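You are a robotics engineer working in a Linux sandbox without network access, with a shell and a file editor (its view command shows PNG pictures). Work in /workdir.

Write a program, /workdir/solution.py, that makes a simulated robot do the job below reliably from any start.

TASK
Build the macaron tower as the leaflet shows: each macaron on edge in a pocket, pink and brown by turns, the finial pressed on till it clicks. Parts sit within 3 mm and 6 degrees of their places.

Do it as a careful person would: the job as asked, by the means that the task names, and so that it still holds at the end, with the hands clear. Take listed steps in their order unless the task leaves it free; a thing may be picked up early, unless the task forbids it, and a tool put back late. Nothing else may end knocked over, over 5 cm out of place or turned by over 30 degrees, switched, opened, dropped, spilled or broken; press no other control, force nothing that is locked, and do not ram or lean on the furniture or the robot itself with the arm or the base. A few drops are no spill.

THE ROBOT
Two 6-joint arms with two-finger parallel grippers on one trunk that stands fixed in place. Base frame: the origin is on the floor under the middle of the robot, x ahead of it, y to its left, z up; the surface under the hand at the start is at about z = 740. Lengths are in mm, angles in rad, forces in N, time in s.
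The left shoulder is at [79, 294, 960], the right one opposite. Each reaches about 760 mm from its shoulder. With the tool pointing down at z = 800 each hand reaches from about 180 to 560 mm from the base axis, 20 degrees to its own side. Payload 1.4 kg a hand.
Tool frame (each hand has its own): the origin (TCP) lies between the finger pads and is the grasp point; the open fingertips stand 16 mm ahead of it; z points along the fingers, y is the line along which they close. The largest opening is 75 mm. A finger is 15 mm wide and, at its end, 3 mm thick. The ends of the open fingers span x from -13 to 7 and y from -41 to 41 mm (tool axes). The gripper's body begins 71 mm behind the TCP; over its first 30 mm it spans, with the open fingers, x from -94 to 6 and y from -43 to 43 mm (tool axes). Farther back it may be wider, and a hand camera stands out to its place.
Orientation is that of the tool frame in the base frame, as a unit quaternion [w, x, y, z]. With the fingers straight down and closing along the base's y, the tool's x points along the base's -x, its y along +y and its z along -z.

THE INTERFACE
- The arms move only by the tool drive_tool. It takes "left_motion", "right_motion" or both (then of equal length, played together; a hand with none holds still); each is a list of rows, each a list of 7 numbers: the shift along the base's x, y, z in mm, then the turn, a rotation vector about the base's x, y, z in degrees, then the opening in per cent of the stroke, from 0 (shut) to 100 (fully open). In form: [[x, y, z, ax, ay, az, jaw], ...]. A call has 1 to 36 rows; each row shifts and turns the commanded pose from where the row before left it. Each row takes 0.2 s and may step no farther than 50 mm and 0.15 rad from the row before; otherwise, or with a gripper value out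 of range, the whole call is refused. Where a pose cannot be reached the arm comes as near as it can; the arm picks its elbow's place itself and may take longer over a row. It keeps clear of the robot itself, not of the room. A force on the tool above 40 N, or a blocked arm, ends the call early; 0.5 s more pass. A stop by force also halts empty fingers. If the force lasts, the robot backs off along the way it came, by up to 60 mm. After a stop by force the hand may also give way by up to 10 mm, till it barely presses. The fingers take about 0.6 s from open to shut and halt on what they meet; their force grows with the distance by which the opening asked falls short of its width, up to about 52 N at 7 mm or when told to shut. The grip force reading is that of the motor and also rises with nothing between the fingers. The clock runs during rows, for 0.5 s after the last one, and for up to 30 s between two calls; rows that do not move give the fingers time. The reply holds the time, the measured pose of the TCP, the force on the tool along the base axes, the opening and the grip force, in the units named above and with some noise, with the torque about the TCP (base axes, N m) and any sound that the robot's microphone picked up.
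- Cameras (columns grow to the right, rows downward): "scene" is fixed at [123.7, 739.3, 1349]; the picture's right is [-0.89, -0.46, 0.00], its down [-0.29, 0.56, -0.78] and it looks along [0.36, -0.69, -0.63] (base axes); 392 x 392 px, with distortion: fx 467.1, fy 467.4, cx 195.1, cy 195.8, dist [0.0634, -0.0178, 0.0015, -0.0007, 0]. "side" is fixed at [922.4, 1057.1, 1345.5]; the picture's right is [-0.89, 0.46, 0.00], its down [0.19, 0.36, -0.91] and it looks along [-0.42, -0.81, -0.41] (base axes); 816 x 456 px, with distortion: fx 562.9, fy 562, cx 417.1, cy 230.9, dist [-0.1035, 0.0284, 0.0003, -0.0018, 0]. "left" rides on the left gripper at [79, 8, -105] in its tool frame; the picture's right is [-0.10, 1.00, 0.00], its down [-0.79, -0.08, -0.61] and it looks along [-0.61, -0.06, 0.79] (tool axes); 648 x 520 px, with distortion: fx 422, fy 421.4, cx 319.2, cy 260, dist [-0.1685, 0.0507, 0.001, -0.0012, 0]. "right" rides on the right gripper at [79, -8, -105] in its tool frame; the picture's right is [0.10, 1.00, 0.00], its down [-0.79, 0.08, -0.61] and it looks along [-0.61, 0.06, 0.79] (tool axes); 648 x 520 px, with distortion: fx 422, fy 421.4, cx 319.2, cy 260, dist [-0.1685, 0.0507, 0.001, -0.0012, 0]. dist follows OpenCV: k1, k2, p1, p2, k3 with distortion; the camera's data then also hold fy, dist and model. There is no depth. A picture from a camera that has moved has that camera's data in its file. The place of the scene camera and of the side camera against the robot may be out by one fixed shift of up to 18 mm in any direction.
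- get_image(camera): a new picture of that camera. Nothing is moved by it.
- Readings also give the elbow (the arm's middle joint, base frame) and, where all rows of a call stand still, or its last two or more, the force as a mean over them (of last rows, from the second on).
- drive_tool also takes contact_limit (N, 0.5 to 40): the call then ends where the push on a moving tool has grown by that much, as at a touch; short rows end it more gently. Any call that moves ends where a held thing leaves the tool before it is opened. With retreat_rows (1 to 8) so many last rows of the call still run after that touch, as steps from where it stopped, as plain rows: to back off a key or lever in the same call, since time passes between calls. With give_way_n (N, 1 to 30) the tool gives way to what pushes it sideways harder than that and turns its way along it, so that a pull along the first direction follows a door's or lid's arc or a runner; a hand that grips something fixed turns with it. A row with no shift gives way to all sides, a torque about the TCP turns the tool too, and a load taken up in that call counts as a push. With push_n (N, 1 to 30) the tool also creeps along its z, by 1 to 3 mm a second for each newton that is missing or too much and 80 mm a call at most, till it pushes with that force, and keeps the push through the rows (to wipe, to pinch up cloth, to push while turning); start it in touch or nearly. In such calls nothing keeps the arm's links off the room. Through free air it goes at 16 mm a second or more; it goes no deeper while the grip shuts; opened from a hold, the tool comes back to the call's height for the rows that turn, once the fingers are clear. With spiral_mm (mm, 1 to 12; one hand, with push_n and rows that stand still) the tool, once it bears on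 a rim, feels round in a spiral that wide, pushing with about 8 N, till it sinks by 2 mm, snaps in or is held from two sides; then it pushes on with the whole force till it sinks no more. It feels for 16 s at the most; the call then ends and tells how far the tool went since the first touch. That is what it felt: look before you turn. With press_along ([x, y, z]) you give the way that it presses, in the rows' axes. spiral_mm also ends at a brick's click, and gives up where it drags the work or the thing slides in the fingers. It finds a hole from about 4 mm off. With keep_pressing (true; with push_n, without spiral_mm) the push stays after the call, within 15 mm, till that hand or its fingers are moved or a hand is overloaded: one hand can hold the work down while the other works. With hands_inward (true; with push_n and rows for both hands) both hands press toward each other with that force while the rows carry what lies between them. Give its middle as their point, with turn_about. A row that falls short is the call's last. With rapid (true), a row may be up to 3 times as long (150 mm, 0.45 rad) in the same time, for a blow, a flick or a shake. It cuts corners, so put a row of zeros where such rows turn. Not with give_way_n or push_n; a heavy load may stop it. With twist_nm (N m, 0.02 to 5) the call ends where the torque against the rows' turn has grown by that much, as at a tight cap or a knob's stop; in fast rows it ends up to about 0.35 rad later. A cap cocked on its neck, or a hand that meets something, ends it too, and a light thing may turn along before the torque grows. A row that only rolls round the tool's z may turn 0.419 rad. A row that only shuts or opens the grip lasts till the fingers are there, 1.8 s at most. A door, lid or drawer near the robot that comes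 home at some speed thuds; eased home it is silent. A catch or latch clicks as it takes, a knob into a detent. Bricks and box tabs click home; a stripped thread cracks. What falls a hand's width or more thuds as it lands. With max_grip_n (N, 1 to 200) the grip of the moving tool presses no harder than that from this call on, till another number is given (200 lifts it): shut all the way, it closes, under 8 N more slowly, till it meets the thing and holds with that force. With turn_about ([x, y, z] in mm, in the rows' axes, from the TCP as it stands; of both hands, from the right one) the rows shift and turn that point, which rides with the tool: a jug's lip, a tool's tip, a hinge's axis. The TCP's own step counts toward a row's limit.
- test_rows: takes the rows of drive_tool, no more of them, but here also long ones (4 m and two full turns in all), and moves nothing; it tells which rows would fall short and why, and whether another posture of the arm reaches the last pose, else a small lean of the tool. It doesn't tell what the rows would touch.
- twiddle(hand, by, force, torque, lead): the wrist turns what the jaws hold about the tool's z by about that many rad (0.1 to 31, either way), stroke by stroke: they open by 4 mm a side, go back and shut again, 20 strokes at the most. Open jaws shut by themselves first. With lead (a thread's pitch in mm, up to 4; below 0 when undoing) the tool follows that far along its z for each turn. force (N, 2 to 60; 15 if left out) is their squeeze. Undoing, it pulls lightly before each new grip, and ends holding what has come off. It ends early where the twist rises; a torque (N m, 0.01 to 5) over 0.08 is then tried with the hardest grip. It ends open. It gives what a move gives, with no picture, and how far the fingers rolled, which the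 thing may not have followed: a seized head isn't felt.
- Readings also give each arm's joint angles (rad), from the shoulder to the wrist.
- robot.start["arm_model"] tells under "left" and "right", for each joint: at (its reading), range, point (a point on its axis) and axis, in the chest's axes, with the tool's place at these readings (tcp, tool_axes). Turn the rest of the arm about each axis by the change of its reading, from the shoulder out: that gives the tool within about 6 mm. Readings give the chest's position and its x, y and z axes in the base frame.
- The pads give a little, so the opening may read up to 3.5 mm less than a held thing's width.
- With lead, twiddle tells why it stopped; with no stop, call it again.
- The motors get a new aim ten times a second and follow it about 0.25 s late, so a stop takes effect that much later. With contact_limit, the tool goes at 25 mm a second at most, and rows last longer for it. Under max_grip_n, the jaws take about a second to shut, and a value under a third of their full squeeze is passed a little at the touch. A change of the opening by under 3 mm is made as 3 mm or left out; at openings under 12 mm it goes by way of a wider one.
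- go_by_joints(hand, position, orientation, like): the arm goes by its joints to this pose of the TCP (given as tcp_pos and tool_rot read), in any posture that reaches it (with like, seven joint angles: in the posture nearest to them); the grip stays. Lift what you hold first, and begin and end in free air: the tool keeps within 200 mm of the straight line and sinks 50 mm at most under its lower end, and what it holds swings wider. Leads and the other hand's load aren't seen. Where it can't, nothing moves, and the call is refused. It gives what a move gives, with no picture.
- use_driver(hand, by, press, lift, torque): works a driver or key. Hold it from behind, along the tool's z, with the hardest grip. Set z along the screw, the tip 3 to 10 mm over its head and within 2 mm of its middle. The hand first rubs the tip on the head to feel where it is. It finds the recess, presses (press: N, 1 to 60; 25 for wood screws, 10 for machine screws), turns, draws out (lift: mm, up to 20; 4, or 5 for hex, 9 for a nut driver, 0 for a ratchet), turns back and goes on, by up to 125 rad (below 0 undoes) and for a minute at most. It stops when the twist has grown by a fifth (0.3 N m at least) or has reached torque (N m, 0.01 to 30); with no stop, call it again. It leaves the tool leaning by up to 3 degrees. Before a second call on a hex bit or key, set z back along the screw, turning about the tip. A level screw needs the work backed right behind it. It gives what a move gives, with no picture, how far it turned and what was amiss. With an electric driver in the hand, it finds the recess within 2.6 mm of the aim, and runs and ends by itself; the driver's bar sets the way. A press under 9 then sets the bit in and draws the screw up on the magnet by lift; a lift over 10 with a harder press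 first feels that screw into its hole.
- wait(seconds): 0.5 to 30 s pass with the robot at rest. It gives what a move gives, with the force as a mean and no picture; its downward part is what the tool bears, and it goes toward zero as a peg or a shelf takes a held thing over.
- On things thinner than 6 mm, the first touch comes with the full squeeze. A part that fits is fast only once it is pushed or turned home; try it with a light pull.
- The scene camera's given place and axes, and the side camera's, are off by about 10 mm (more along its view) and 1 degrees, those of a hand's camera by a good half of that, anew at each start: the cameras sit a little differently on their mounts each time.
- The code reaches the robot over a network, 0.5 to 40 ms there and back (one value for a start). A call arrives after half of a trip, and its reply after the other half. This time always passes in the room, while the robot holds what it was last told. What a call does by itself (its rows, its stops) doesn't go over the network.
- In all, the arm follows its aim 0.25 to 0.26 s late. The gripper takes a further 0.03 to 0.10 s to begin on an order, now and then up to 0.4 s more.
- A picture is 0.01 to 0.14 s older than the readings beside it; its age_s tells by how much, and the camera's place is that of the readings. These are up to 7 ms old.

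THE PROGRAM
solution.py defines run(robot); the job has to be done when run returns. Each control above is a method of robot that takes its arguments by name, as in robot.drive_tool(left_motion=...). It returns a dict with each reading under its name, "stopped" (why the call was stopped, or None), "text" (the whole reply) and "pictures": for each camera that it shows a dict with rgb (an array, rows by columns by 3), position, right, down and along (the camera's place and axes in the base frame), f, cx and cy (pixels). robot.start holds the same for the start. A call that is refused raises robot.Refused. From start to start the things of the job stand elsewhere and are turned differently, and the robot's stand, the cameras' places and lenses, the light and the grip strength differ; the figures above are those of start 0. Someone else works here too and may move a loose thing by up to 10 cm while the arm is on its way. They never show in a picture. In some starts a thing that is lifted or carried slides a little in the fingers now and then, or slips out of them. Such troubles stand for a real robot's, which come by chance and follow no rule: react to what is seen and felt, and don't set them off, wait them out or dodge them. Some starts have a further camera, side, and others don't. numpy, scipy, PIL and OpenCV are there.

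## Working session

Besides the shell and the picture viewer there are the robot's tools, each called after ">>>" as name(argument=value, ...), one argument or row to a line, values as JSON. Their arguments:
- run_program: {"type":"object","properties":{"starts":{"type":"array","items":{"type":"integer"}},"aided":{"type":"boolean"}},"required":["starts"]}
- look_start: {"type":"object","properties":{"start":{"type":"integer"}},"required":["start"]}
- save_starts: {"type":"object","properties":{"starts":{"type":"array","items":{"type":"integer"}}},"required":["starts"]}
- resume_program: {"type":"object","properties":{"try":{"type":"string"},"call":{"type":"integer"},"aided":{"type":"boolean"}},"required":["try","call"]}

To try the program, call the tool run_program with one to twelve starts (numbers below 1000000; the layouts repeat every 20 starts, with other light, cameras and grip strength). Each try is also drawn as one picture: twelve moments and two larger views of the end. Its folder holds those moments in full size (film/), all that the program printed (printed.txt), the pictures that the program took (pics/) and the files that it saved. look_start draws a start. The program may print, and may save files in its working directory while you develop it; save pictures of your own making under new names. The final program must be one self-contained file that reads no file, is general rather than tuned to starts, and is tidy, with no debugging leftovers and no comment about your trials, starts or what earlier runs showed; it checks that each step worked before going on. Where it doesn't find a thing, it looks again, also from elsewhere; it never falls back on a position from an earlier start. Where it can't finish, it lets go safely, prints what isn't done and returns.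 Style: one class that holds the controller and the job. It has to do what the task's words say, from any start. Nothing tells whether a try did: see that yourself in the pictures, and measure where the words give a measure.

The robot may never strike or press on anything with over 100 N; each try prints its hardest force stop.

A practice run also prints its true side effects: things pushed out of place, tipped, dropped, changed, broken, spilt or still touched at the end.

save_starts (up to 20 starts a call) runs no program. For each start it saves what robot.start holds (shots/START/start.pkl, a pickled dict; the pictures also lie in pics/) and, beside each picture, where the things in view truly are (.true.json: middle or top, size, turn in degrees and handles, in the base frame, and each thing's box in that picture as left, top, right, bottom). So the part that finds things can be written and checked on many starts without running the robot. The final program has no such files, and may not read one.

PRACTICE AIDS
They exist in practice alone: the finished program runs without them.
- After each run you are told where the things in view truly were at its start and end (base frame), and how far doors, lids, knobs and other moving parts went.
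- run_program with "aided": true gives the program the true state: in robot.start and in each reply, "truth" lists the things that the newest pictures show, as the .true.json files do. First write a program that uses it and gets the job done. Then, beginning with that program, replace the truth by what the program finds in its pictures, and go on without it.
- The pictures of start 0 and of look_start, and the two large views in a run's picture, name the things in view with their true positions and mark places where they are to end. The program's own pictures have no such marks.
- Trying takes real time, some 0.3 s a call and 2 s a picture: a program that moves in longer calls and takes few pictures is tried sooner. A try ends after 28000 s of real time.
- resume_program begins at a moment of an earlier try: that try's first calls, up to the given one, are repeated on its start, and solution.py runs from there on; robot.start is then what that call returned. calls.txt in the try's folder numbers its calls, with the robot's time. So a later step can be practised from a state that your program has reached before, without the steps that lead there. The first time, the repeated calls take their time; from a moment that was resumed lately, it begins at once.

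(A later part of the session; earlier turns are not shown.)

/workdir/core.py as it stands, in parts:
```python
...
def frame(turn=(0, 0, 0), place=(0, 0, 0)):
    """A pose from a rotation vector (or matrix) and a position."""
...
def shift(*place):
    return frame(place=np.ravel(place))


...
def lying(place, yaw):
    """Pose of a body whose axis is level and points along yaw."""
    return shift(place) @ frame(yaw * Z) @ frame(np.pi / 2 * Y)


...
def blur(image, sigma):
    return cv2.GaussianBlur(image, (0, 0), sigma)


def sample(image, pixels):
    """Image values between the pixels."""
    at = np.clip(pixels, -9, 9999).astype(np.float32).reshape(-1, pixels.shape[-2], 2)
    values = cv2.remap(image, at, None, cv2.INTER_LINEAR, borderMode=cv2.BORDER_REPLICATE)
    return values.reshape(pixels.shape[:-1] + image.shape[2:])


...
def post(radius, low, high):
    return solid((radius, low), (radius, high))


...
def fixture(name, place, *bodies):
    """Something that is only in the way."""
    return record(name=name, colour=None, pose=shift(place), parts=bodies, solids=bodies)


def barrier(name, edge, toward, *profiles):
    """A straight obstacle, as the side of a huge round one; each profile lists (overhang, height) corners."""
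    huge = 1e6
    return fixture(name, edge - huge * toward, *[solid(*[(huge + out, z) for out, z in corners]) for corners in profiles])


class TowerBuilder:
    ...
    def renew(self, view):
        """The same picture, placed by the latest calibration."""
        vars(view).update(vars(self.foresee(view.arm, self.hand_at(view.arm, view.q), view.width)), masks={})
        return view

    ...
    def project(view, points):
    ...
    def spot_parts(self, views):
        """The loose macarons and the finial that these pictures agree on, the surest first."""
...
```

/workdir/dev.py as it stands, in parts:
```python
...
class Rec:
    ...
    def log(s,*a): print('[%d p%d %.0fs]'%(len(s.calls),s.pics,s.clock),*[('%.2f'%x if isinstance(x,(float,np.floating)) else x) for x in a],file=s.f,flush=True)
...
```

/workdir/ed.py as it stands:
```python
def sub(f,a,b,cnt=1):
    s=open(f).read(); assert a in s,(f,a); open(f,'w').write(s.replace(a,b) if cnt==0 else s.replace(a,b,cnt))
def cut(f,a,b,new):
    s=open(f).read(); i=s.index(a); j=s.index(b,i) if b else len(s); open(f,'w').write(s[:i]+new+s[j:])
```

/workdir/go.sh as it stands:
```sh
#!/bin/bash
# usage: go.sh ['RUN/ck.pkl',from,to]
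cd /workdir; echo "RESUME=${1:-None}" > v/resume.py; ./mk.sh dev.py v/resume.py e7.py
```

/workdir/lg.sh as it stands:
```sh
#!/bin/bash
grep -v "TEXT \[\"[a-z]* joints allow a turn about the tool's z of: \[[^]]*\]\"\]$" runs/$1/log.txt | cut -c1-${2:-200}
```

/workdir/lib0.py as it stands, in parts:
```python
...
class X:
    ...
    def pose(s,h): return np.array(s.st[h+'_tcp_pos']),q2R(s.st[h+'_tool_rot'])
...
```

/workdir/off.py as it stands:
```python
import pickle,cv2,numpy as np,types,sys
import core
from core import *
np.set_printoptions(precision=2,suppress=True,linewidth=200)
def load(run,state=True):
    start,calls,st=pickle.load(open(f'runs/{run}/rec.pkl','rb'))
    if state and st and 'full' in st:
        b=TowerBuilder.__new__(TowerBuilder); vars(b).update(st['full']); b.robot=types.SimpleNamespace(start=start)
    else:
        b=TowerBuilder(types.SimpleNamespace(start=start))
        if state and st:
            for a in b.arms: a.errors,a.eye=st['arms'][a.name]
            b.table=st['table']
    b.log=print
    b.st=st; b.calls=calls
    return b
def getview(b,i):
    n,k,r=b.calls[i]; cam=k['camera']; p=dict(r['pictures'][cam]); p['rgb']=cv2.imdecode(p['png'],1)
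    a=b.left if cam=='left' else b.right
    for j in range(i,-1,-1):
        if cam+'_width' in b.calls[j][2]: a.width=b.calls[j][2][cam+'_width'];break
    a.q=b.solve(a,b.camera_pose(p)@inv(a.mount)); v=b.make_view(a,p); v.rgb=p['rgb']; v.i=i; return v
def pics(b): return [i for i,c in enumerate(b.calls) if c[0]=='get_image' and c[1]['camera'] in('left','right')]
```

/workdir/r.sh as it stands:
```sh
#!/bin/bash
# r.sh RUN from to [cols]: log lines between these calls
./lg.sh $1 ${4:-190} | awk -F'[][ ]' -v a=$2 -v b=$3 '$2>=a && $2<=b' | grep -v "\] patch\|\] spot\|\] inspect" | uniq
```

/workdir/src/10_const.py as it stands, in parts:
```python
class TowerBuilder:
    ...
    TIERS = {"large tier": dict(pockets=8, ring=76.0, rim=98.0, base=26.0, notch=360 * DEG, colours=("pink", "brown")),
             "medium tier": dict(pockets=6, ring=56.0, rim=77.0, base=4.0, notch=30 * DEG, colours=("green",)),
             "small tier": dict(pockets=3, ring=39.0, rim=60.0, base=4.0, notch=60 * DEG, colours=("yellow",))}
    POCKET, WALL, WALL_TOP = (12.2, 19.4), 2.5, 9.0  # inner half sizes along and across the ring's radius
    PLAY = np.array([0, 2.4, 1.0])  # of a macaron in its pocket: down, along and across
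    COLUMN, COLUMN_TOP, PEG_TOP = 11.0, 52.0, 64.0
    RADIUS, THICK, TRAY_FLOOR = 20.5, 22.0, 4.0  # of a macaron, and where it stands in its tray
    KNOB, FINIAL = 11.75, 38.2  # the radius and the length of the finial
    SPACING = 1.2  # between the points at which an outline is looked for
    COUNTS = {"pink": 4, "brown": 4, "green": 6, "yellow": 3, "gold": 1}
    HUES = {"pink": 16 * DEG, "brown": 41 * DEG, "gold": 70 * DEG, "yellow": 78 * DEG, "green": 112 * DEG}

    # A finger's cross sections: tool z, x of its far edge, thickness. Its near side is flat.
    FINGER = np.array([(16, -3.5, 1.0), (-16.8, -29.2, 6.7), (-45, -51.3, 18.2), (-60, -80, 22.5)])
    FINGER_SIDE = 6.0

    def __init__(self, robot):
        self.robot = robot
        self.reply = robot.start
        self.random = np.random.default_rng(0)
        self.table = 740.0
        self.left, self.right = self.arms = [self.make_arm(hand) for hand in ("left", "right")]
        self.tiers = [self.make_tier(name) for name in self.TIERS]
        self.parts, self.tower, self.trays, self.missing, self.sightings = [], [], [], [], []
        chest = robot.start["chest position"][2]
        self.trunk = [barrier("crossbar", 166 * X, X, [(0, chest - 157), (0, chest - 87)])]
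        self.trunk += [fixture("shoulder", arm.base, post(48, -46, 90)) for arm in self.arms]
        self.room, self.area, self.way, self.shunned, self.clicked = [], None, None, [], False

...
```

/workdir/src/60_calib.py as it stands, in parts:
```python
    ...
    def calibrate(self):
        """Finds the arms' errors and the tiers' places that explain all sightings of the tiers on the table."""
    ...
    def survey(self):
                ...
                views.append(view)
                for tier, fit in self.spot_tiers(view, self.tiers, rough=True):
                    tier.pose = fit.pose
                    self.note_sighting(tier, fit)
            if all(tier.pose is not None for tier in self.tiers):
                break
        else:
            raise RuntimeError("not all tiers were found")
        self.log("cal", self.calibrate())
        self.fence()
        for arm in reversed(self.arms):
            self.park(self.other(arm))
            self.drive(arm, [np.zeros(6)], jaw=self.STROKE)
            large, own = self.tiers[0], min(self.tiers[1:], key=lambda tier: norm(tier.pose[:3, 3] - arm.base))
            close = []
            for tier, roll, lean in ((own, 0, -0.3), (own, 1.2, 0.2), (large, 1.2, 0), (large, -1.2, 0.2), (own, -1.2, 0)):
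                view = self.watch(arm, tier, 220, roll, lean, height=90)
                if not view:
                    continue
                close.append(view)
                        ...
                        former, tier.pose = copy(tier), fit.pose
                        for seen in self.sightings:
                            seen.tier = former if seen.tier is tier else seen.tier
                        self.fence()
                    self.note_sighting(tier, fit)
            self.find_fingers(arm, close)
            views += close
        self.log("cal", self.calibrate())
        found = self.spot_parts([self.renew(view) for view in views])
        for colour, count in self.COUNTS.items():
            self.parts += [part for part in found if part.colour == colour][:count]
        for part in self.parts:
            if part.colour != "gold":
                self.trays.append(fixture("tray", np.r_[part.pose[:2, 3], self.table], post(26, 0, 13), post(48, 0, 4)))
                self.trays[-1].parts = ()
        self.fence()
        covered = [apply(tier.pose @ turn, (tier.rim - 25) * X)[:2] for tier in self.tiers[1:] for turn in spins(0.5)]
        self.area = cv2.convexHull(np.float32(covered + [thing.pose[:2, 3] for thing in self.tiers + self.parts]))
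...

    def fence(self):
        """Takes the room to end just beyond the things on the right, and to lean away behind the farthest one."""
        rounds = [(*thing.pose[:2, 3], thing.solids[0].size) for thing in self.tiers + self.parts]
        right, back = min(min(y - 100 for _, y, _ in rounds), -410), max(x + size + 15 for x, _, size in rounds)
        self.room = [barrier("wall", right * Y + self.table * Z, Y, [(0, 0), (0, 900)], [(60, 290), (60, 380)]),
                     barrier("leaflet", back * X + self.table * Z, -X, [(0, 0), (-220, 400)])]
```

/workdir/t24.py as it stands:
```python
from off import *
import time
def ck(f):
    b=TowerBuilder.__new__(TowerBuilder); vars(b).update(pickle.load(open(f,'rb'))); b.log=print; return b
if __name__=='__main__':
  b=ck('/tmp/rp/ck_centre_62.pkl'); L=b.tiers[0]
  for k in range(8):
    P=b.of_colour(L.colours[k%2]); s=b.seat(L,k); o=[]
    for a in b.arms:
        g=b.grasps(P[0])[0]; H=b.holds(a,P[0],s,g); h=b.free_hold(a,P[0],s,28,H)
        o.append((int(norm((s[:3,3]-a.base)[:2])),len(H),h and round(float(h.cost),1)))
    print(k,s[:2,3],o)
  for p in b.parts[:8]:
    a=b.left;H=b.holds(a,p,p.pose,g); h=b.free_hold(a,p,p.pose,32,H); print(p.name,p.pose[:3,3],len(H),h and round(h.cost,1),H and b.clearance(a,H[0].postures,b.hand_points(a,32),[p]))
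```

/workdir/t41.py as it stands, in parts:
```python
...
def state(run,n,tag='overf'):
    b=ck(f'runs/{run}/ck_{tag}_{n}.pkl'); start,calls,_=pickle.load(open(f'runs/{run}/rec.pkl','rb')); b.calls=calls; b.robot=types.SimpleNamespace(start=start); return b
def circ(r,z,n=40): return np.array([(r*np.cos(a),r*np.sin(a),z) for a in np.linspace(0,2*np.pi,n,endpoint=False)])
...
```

View /workdir/v/a.jpg

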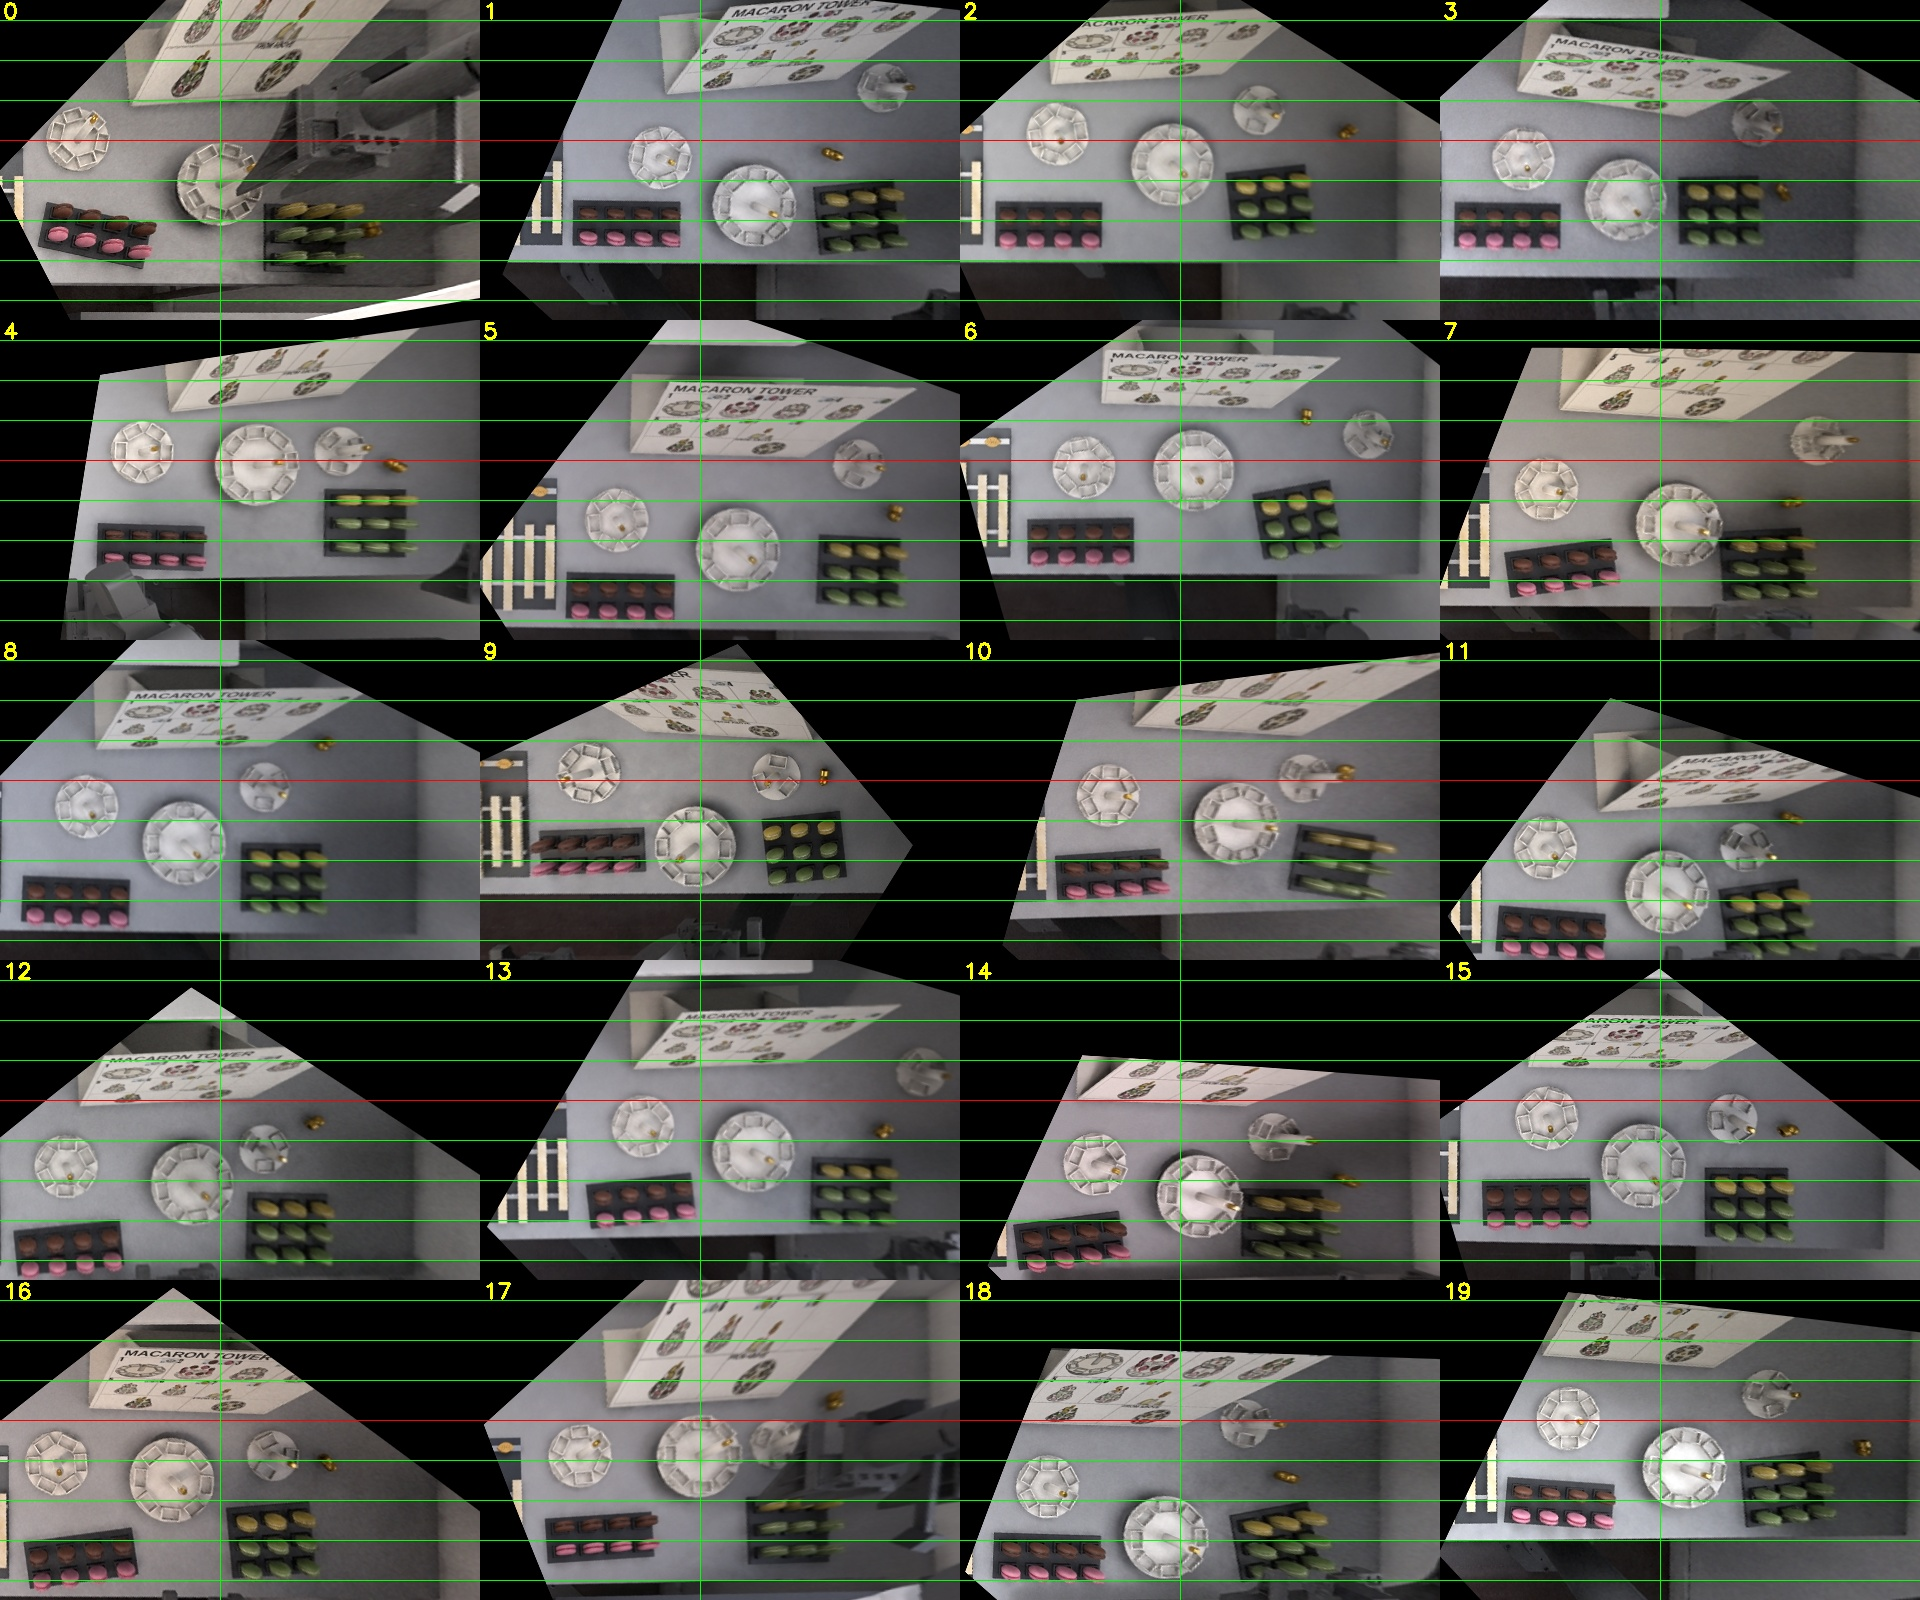

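```bash
cd /workdir && ./r.sh 030_start27 0 62 | cut -c1-170 | head -40; ./r.sh 030_start27 385 475 | cut -c1-200; ls runs/030_start27/film
```

```text
[26 p12 58s] cal [1.59 1.52 2.13 2.9  1.56 2.32 1.5  2.52 2.9 ]
[29 p13 66s] right small tier 41 0.99 [84.92 47.52 -7.9   0.02  0.02  2.09]
[31 p14 69s] right small tier 53 0.97 [ 0.21  0.99  2.13  0.   -0.    0.  ]
[33 p15 75s] right large tier 149 0.99 [-0.36  6.69 -1.75  0.02  0.02  2.36]
[35 p16 81s] right large tier 138 0.99 [ 5.65 -4.38  0.96 -0.    0.01  0.  ]
[37 p17 85s] right small tier 54 0.99 [-0.54  2.96  0.6   0.    0.    0.01]
[41 p18 98s] left medium tier 113 1.00 [ 9.83  5.08  4.04  0.01 -0.    2.1 ]
[43 p19 101s] left medium tier 112 1.00 [-0.17  8.96  6.42  0.02 -0.    2.09]
[45 p20 105s] left large tier 151 1.00 [ 6.86  7.39  5.94  0.02 -0.01  3.14]
[47 p21 110s] left large tier 130 0.96 [ 4.26 -7.79  8.12 -0.01  0.02  2.36]
[49 p22 113s] left medium tier 119 1.00 [ 7.82 -6.61  3.78  0.   -0.    2.09]
[49 p22 113s] cal [1.33 1.7  1.91 1.3  3.84 1.05 2.46 4.01 1.38 3.47 1.32 2.02 3.56 3.   1.77 1.14 2.19 2.69 2.13]
[49 p22 113s] FOUND 18 [array([456.31,   8.82, 766.8 ]), array([538.45, 310.08, 744.8 ]), array([ 739.08, -304.01,  744.8 ]), array([ 507.72, -274.7 ,  749.06])] 740.80
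[49 p22 113s] DONE survey [456.31   8.82 766.8 ]
[49 p22 113s] WAY left large tier [456.31   8.82 766.8 ] 0.52 22.00 [ 0.77  0.94  1.18  1.02  1.73 -1.74] [ 0.93  0.7   1.62  0.85  1.73 -1.58] False False
[51 p23 134s] refit large tier 126 0.99 [ 0.64 -0.11  1.09 -0.16  0.16  0.02]
[56 p23 140s] took large tier [ 0.48 -0.91  0.99  0.18 -0.39 -0.22] 21.80 57.90
[60 p24 146s] refit large tier 115 1.00 [-0.    0.    0.    0.   -0.01  0.  ]
[60 p24 146s] DONE centre [377.04  12.26 769.51]
[60 p24 146s] WAY left pink macaron [305.01 369.99 765.29] 1.21 22.00 [-0.44  0.34  2.35  0.49  1.58  1.3 ] [ 0.65  0.97  1.09  0.98  1.37 -1.  ] False False
[385 p90 647s] refit medium tier 178 1.00 [ 0.31 -1.02  1.14  0.35  0.36  0.08]
[385 p90 647s] examine green macaron [(89, 0.91), (45, 0.43), (43, 0.41)]
[385 p90 647s] RESULT [ 0.2  -1.16 -1.24] [-0.89 -0.05]
[387 p91 651s] refit medium tier 170 1.00 [-0.35  2.14  0.08 -0.33 -0.45  0.03]
[387 p91 651s] examine green macaron [(37, 0.88), (20, 0.5), (25, 0.69)]
[387 p91 651s] examine green macaron [(38, 0.95), (30, 0.97), (21, 0.73)]
[387 p91 651s] examine green macaron [(96, 0.97), (30, 0.28), (54, 0.64)]
[387 p91 651s] RESULT [-2.01  3.45  1.62] [1.09 0.85]
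[387 p91 651s] examine green macaron [(85, 0.89), (50, 0.47), (44, 0.54)]
[387 p91 651s] RESULT [-0.37 -3.06 -1.06] [ 0.92 -0.24]
[387 p91 651s] examine green macaron [(103, 1.0), (76, 0.73), (37, 0.36)]
[387 p91 651s] RESULT [-0.88  1.31 -1.28] [-0.39 -0.29]
[387 p91 651s] examine green macaron [(99, 0.99), (64, 0.59), (40, 0.37)]
[387 p91 651s] RESULT [ 0.58 -1.17 -1.17] [0.06 0.2 ]
[389 p92 656s] refit medium tier 170 1.00 [-1.31 -0.09 -1.2  -0.21 -0.12  0.29]
[389 p92 656s] examine green macaron [(75, 0.97), (32, 0.39), (62, 0.84)]
[389 p92 656s] RESULT [-0.72 -1.53 -0.83] [2.61 1.13]
[389 p92 656s] examine green macaron [(99, 1.0), (44, 0.4), (59, 0.54)]
[389 p92 656s] RESULT [-2.56 -1.22  0.9 ] [ 0.2  -0.36]
[389 p92 656s] DONE medium [377.15  15.82 768.71]
[389 p92 656s] STACKED [-279.02 -394.37 -133.76] [0.17 0.19] 18.87
[389 p92 656s] WAY right small tier [ 739.08 -304.01  744.8 ] 22.36 22.00 [0.03 1.28 0.81 0.16 1.73 0.09] [ 0.54  1.09  1.18  0.08  1.08 -0.46] False False
[391 p93 668s] refit small tier 30 1.00 [-1.14  2.68 -2.17 -0.4   0.08 -0.1 ]
[396 p93 675s] took small tier [ 0.11 -0.9  -0.35  0.01 -0.31 -0.24] 20.80 58.40
[398 p94 679s] held small tier 50 0.97 [ 0.51  0.14 -0.98  0.2   0.09  0.19] 20.80
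[405 p95 687s] refit small tier 0 0.00 [-0.18  0.23 -0.02  0.51  0.35 -0.5 ]
[408 p96 699s] refit small tier 52 0.91 [ 0.06 -0.04 -0.09  0.01 -0.08  0.01]
[408 p96 699s] STACKED [  91.75 -148.47 -135.18] [-1.21  1.72] -17.54
[408 p96 699s] WAY left small tier [534.57  91.11 745.29] 2.62 22.00 [0.31 1.11 0.93 1.09 1.48 1.76] [ 0.89  0.61  1.29  1.27  1.73 -1.55] False False
[410 p97 704s] refit small tier 7 0.13 [ 3.46  1.44 -0.57  0.18  0.18  5.29]
[410 p97 704s] TROUBLE the small tier isn't where it was
[412 p98 709s] refit small tier 46 0.90 [-0.06  0.07  0.14  0.13 -0.01  0.02]
[412 p98 709s] STACKED [  83.44 -169.86 -133.57] [-1.55  1.08] -27.29
[412 p98 709s] WAY left small tier [554.95  80.54 746.81] 3.58 22.00 [ 0.54  1.13  0.9   1.08  1.75 -1.98] [0.59 0.6  1.3  1.27 1.45 1.69] False False
[414 p99 714s] refit small tier 17 0.30 [-1.02 -1.11  0.2   0.39 -0.15  0.04]
[414 p99 714s] TROUBLE the small tier isn't where it was
[416 p100 719s] refit small tier 46 0.89 [-0.48  0.44  0.98  0.41  0.18  0.07]
[416 p100 719s] STACKED [  84.84 -171.46 -133.29] [-1.22  1.04] -26.86
[416 p100 719s] WAY left small tier [556.69  81.76 747.09] 5.28 22.00 [0.32 1.17 0.81 1.14 1.49 2.  ] [0.59 0.6  1.3  1.27 1.45 1.69] False False
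[418 p101 724s] refit small tier 52 0.96 [ 8.75 -2.23 -2.22  0.36  0.32 -7.13]
[423 p101 732s] took small tier [-3.69 -0.14 -7.4   0.22  0.61 -0.37] 0.00 28.90
[425 p101 735s] TROUBLE the left hand didn't get hold of the small tier
[433 p104 766s] refit small tier 46 0.93 [-0.03 -0.02  0.02 -0.01  0.03  0.  ]
[433 p104 766s] STACKED [  65.05 -198.75 -133.28] [-1.39  0.46] 12.09
[433 p104 766s] WAY left small tier [581.69  59.15 746.94] 5.40 22.00 [0.25 1.22 0.84 0.91 1.12 1.99] [-0.4   0.84  1.64  0.63  1.06  1.73] False False
[436 p105 780s] refit small tier 52 1.00 [-1.71  0.2  -2.84  0.01  0.12 -0.18]
[441 p105 787s] took small tier [ 2.56  0.29  0.56 -0.42 -0.25  0.04] 20.80 57.80
[443 p106 791s] held small tier 38 0.93 [ 5.33 -0.    2.86 -3.48  1.14  6.72] 20.80
[450 p107 800s] refit small tier 47 0.90 [ 6.72 -0.37 -2.35  1.65 -0.66 -1.18]
[450 p107 800s] STACKED [ 357.34  -93.84 -135.98] [-1.52  0.88] -24.64
[450 p107 800s] WAY left small tier [508.88 361.05 745.45] 1.02 22.00 [-0.03  0.93  1.25  0.97  1.63 -1.06] [ 0.83  0.56  1.33  1.28  1.6  -1.87] False False
[452 p108 808s] refit small tier 4 0.07 [-1.05 -0.34  2.36 -0.47  0.08  2.76]
[452 p108 808s] refit small tier 40 0.98 [-0.    0.02  0.03  0.06  0.02 -0.  ]
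[452 p108 808s] TROUBLE the small tier isn't where it was
[452 p108 808s] STACKED [ 308.01 -116.74 -135.88] [-1.37  0.72] 19.37
[452 p108 808s] WAY left small tier [526.33 309.53 745.34] 1.17 22.00 [ 0.04  0.91  1.28  0.97  1.49 -1.53] [ 0.75  0.69  1.11  1.25  1.57 -0.12] False False
[454 p109 811s] refit small tier 44 0.79 [ 0.02 -0.35  0.39 -0.17  0.05 -0.11]
[459 p109 817s] took small tier [ 1.44 -0.83 -0.48  0.11  0.05 -0.23] 20.80 58.10
[461 p110 822s] refit medium tier 95 1.00 [ 4.74 -1.02 -1.63 -0.4  -0.38 -0.18]
[461 p110 822s] held small tier 48 1.00 [-1.9  -0.09 -0.38 -0.02 -0.85  0.79] 20.80
[465 p111 827s] held small tier 48 1.00 [-0.01 -0.02  0.09 -0.02 -0.06  0.06] 20.80
[470 p111 832s] pressed 7 [-0.88 -0.09  2.03 -0.06  0.31 -0.2 ] [7.7, -6.4, 4.6] 20.80
[471 p111 834s] pressed 1 [-0.49  0.13  2.04 -0.22  0.26 -0.05] [3.7, -3.4, 2.5] 20.80
[474 p112 837s] refit small tier 53 0.98 [-1.58  0.19  1.73 -0.19  0.48 -0.08]
[474 p112 837s] STACKED [0.01 1.59 1.74] [ 0.24 -0.45] -0.13
[474 p112 837s] DONE stacks [382.26  14.41 767.08]
[474 p112 837s] WAY right yellow macaron [ 411.88 -215.59  764.59] 2.47 22.00 [ 0.35  0.64  1.84  0.68  1.58 -1.3 ] [0.88 0.74 1.08 1.12 1.9  0.92] False False
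00_0s.png
01_35s.png
02_81s.png
03_113s.png
04_187s.png
05_238s.png
06_338s.png
07_424s.png
08_588s.png
09_730s.png
10_959s.png
11_1033s.png
```

View /workdir/runs/030_start27/film.png

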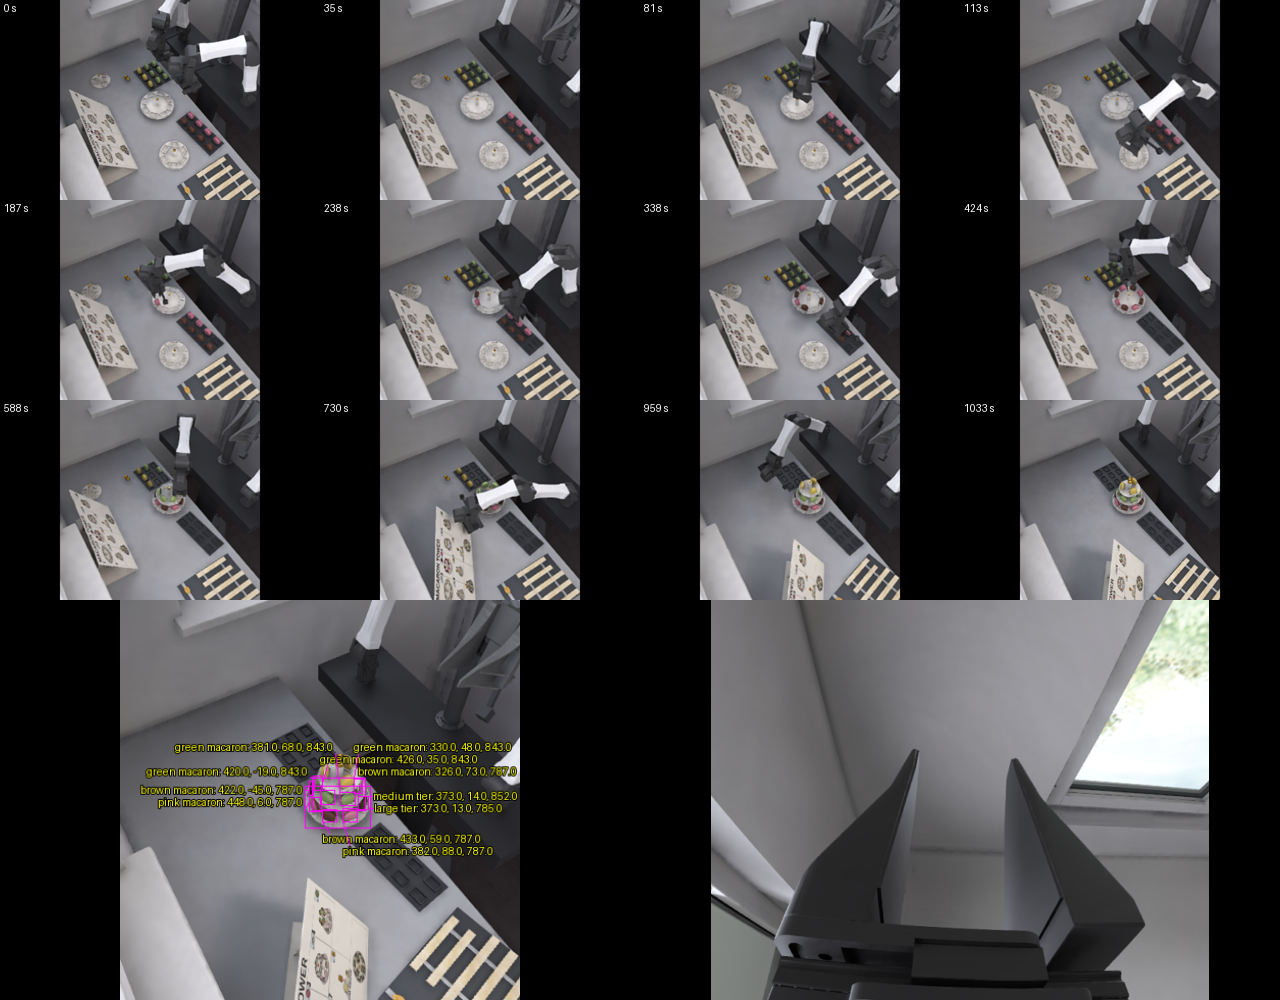

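```bash
cd /workdir; ls -d runs/0{19,2,3}*/ | while read d; do ls $d/ck_survey* 2>/dev/null; done | tr '\n' ' '; cat > t53.py <<'E'
from t24 import *
import glob
def sv(run):
    f=glob.glob(f'runs/{run}/ck_survey_*.pkl')[0]; n=int(f.split('_')[-1][:-4]); b=ck(f)
    start,calls,_=pickle.load(open(f'runs/{run}/rec.pkl','rb')); b.calls=calls; b.robot=types.SimpleNamespace(start=start)
    return b,[getview(b,i) for i in pics(b) if i<n]
if __name__=='__main__':
    b,V=sv(sys.argv[1]); ims=[]
    for v in V:
        im=cv2.resize(v.rgb[...,::-1].copy(),None,fx=.5,fy=.5,interpolation=cv2.INTER_AREA); cv2.putText(im,str(v.i),(3,14),0,.5,(0,255,255),1); ims.append(im)
    while len(ims)%6: ims.append(ims[0]*0)
    cv2.imwrite('v/a.jpg',np.vstack([np.hstack(ims[k:k+6]) for k in range(0,len(ims),6)]))
E
python3 t53.py 030_start27
```

```text
runs/019_start12//ck_survey_50.pkl runs/019_start13//ck_survey_50.pkl runs/019_start14//ck_survey_50.pkl runs/019_start8//ck_survey_50.pkl runs/022_start12//ck_survey_49.pkl runs/022_start17//ck_survey_49.pkl runs/022_start6//ck_survey_49.pkl runs/022_start8//ck_survey_49.pkl runs/024_start0//ck_survey_49.pkl runs/024_start1//ck_survey_101.pkl runs/024_start15//ck_survey_49.pkl runs/024_start3//ck_survey_49.pkl runs/024_start4//ck_survey_49.pkl runs/024_start9//ck_survey_49.pkl runs/030_start26//ck_survey_49.pkl runs/030_start27//ck_survey_49.pkl runs/030_start28//ck_survey_49.pkl runs/030_start30//ck_survey_49.pkl runs/030_start32//ck_survey_49.pkl runs/030_start36//ck_survey_49.pkl runs/030_start37//ck_survey_49.pkl runs/030_start39//ck_survey_49.pkl 
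```

View /workdir/v/a.jpg

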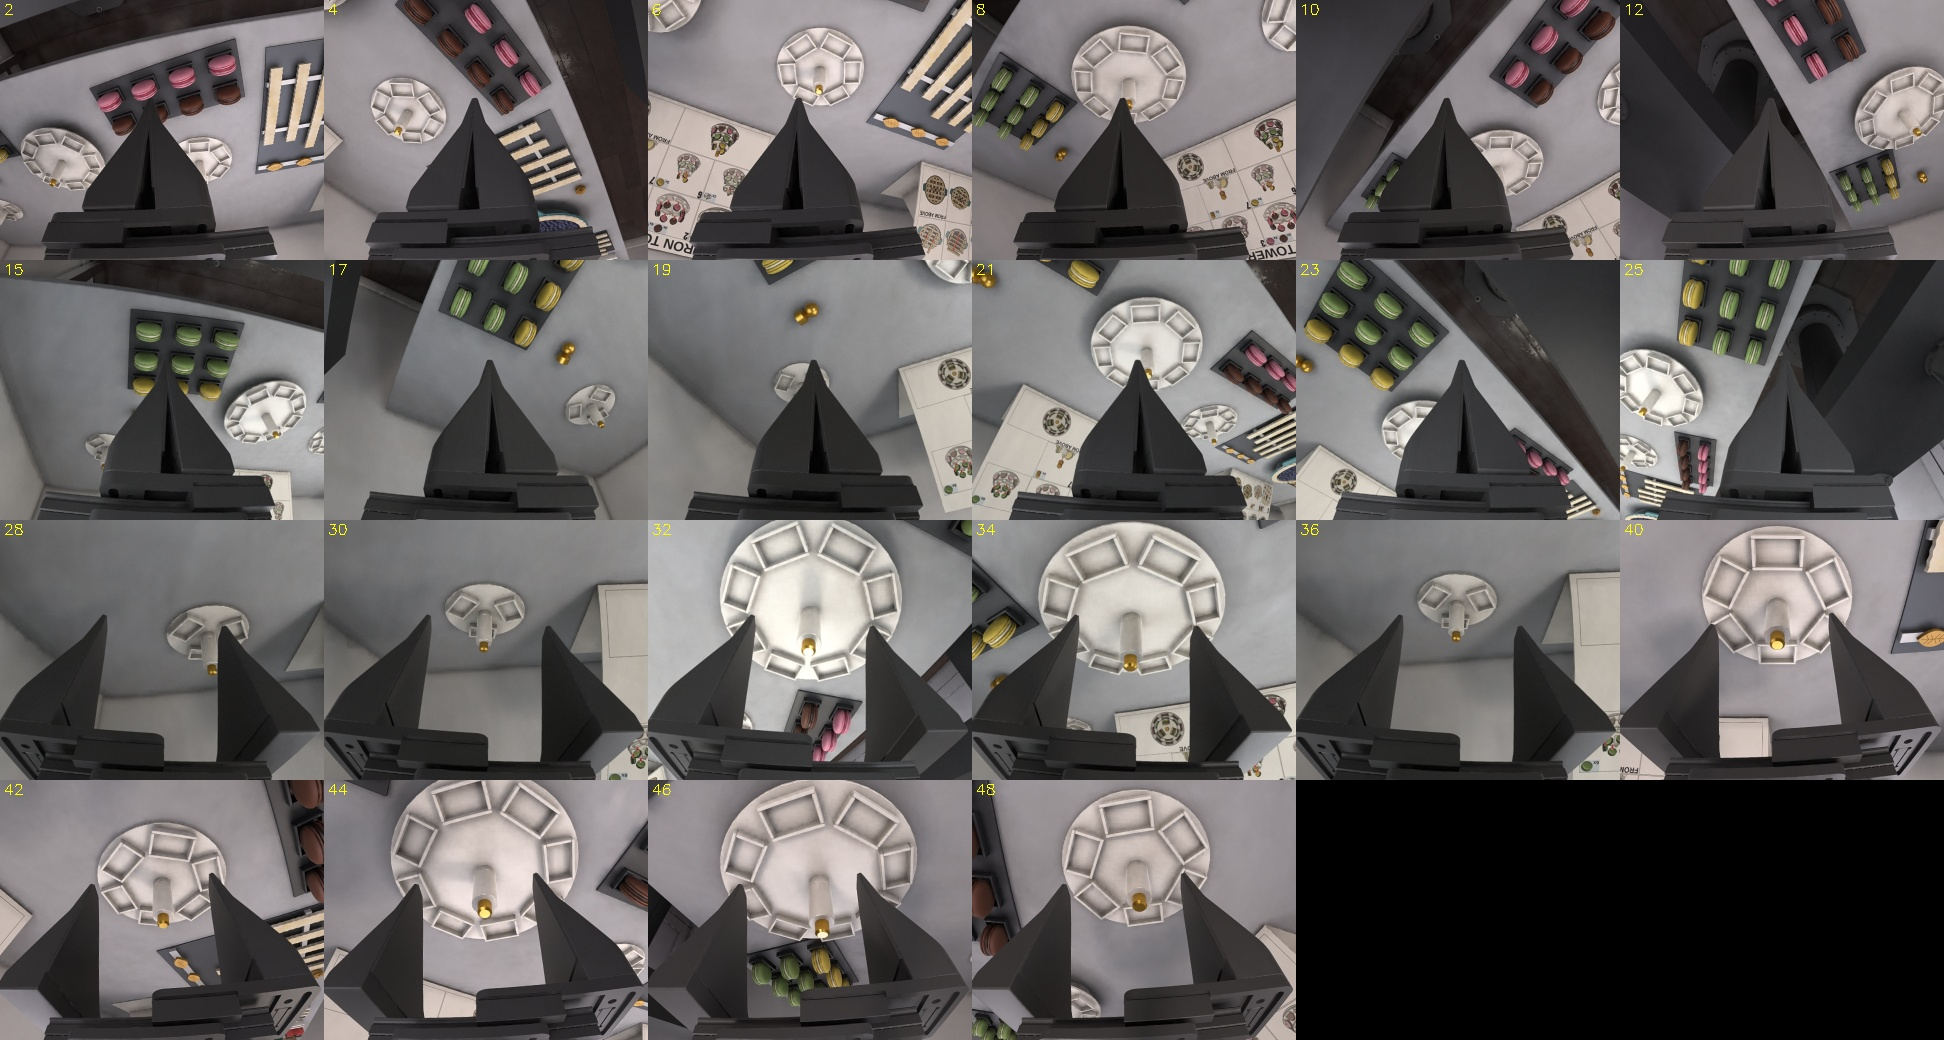

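```bash
cd /workdir && cat > /tmp/p1.py <<'E'
from ed import *
sub('src/60_calib.py','''    def fence(self):
        """Takes the room to end just beyond the things on the right, and to lean away behind the farthest one."""
''','''    def find_leaflet(self, views):
        """Finds the leaflet's foot: the nearest long edge on the table behind the large tier that has a bright far side."""
        x, y, _ = self.tiers[0].pose[:3, 3]
        grid = np.mgrid[x + 90:x + 430:2, y - 450:y + 450:6, self.table:self.table + 1][..., 0].transpose(1, 2, 0)
        rises, counts, lines = 0, 0.3, []
        for view in views:
            light, free = (sample(image, self.project(view, grid)) for image in (view.light, view.free))
            seen = free[5:] * free[:-5]
            rises, counts = rises + seen * np.clip(light[5:] - light[:-5] - 0.04, -0.1, 0.1), counts + seen
        for slope in np.arange(-0.24, 0.25, 0.015):
            rows, columns = np.mgrid[:len(rises), :grid.shape[1]]
            along = sample(rises / counts, np.dstack([columns, rows + 3 * slope * (columns - columns.mean())]))
            scores = cv2.blur(along, (self.LEAFLET // 6, 1), borderType=cv2.BORDER_CONSTANT)
            for row, column in enumerate(scores.argmax(1)):
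                lines.append((scores[row, column], grid[row, column] + (5 + slope * (grid[0, column, 1] - y)) * X, slope))
        best = max(score for score, _, _ in lines)
        nearest = min(foot[0] for score, foot, _ in lines if score >= min(best, 0.6 * best))
        score, foot, slope = max((line for line in lines if line[1][0] < nearest + 30), key=lambda line: line[0])
        self.log("LEAFLET", foot, slope, score, best)
        self.leaflet = fixture("leaflet", foot, post(310, -self.LEAFLET / 2 - 12, self.LEAFLET / 2 + 12))
        self.leaflet.pose = shift(foot) @ frame(-np.arctan(slope) * Z) @ lying(305 * X, np.pi / 2)

    def fence(self):
        """Takes the room to end just beyond the things on the right, and to lean away behind the farthest one."""
''')
sub('src/60_calib.py','''barrier("leaflet", back * X + self.table * Z, -X, [(0, 0), (-220, 400)])]''','''barrier("slope", back * X + self.table * Z, -X, [(0, 0), (-220, 400)]), self.leaflet]''')
sub('src/60_calib.py','''        self.log("cal", self.calibrate())
        self.fence()
        for arm in reversed''','''        self.log("cal", self.calibrate())
        self.find_leaflet([self.renew(view) for view in views])
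        self.fence()
        for arm in reversed''')
sub('src/60_calib.py','''        found = self.spot_parts([self.renew(view) for view in views])
''','''        self.find_leaflet([self.renew(view) for view in views])
        found = self.spot_parts(views)
''')
sub('src/10_const.py','''    SPACING = 1.2''','''    LEAFLET = 420  # its width; it stands behind the parts and leans away
    SPACING = 1.2''')
sub('src/10_const.py','''self.room, self.area, self.way, self.shunned, self.clicked = [], None, None, [], False''','''self.room, self.leaflet, self.area, self.way, self.shunned, self.clicked = [], None, None, None, [], False''')
E
PYTHONPATH=/workdir python3 /tmp/p1.py && ./go.sh && cat > t54.py <<'E'
from t53 import *
ims=[]
for run in sys.argv[1:]:
    b,V=sv(run); out=[]
    b.log=lambda *a: out.append(a)
    t=time.time(); b.find_leaflet(V[:12]); b.find_leaflet(V); print(run,*[x for o in out for x in o[1:]],'%.1fs'%(time.time()-t))
    xs=np.arange(950,350,-2.5); ys=np.arange(550,-650,-2.5); P=np.array([[(x,y,b.table) for y in ys] for x in xs],float)
    acc=0;n=1e-3
    for v in V:
        px=b.project(v,P); f=sample(v.free,px)[...,None]*(1e5/((P-v.pose[:3,3])**2).sum(-1,keepdims=True))**3; acc=acc+f*sample(v.rgb[...,::-1].astype(np.float32),px); n=n+f
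    im=np.clip(acc/n,0,255).astype(np.uint8)
    for o,c in zip(out,((255,0,0),(0,0,255))):
        f,s=o[1],o[2]; a=[(int((550-f[1]-d)/2.5),int((950-f[0]-s*d)/2.5)) for d in(-210,210)]
        for q in a: cv2.circle(im,q,3,c,1)
    cv2.putText(im,run,(3,14),0,.5,(0,255,255),1); ims.append(im)
while len(ims)%4: ims.append(ims[0]*0)
cv2.imwrite('v/a.jpg',np.vstack([np.hstack(ims[k:k+4]) for k in range(0,len(ims),4)]))
E
python3 t54.py $(ls -d runs/0{19,2,3}*/ck_survey* | cut -d/ -f2) 2>&1 | cut -c1-190
```

```text
019_start12 [586.78 143.59 742.44] -0.014999999999999791 0.07637975 0.07637975 [587.88 143.59 742.44] -0.029999999999999805 0.07351903 0.07351903 0.2s
019_start13 [675.38 -34.82 741.49] 2.220446049250313e-16 0.088549875 0.088549875 [677.38 -34.82 741.49] 2.220446049250313e-16 0.08392194 0.08392194 0.2s
019_start14 [573.23  59.92 741.93] 0.07500000000000029 0.077868104 0.077868104 [574.78  53.92 741.93] 0.07500000000000029 0.06869392 0.06869392 0.2s
019_start8 [705.45 104.98 741.87] 2.220446049250313e-16 0.089162245 0.089162245 [705.45 104.98 741.87] 2.220446049250313e-16 0.090348296 0.090348296 0.1s
022_start12 [585.24 143.15 741.82] -0.029999999999999805 0.0711264 0.0711264 [587.24 143.15 741.82] -0.029999999999999805 0.07208982 0.07208982 0.2s
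022_start17 [647.99  31.95 740.81] -0.05999999999999983 0.08026794 0.08026794 [649.99  31.95 740.81] -0.05999999999999983 0.07929885 0.07929885 0.2s
022_start6 [721.13 -27.88 741.43] 0.03000000000000025 0.08585983 0.08585983 [721.13 -27.88 741.43] 0.03000000000000025 0.086697094 0.086697094 0.2s
022_start8 [706.4  112.16 741.71] 2.220446049250313e-16 0.088630304 0.088630304 [704.4  106.16 741.71] -0.014999999999999791 0.08482444 0.08482444 0.2s
024_start0 [705.35  36.29 740.99] -0.1349999999999999 0.065497816 0.065497816 [702.27  42.29 740.99] -0.08999999999999986 0.062461324 0.062461324 0.2s
024_start1 [ 741.29 -115.34  740.82] -0.08999999999999986 0.08636079 0.08636079 [ 741.29 -115.34  740.82] -0.08999999999999986 0.08717702 0.08717702 0.2s
024_start15 [682.64 147.9  741.12] -0.014999999999999791 0.08551743 0.08551743 [684.73 141.9  741.12] -0.014999999999999791 0.08430514 0.08430514 0.2s
024_start3 [681.24 156.93 742.03] 0.15000000000000036 0.08780439 0.08780439 [683.24 156.93 742.03] 0.15000000000000036 0.088715084 0.088715084 0.2s
024_start4 [733.83 -56.25 740.93] -0.08999999999999986 0.08403142 0.08403142 [735.83 -56.25 740.93] -0.08999999999999986 0.08688048 0.08688048 0.2s
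024_start9 [698.72 -77.79 741.37] 0.0900000000000003 0.083352566 0.083352566 [697.98 -77.79 741.37] 0.07500000000000029 0.07198486 0.07198486 0.2s
030_start26 [721.49 -26.02 741.42] 0.03000000000000025 0.0882318 0.0882318 [723.22 -26.02 741.42] 0.015000000000000235 0.0779956 0.0779956 0.2s
030_start27 [726.26  74.82 740.8 ] 0.07500000000000029 0.06500895 0.06500895 [730.28  74.82 740.8 ] 0.04500000000000026 0.04387589 0.04387589 0.2s
030_start28 [706.21 105.59 741.2 ] 2.220446049250313e-16 0.08912195 0.08912195 [706.21 105.59 741.2 ] -0.014999999999999791 0.0937446 0.0937446 0.2s
030_start30 [705.31 -76.92 740.84] 0.060000000000000275 0.0864864 0.0864864 [705.31 -76.92 740.84] 0.060000000000000275 0.069353305 0.069353305 0.2s
030_start32 [587.83 146.57 741.52] -0.029999999999999805 0.080029026 0.080029026 [588.93 146.57 741.52] -0.04499999999999982 0.07247026 0.07247026 0.2s
030_start36 [642.06 151.6  741.21] 0.04500000000000026 0.07898753 0.07898753 [642.06 151.6  741.21] 0.04500000000000026 0.08325882 0.08325882 0.1s
030_start37 [653.05  29.99 740.61] -0.05999999999999983 0.083631545 0.083631545 [653.05  29.99 740.61] -0.05999999999999983 0.07811404 0.07811404 0.2s
030_start39 [743.44  79.23 741.29] 0.0900000000000003 0.090472065 0.090472065 [743.44  79.23 741.29] 0.0900000000000003 0.08369718 0.08369718 0.2s
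```

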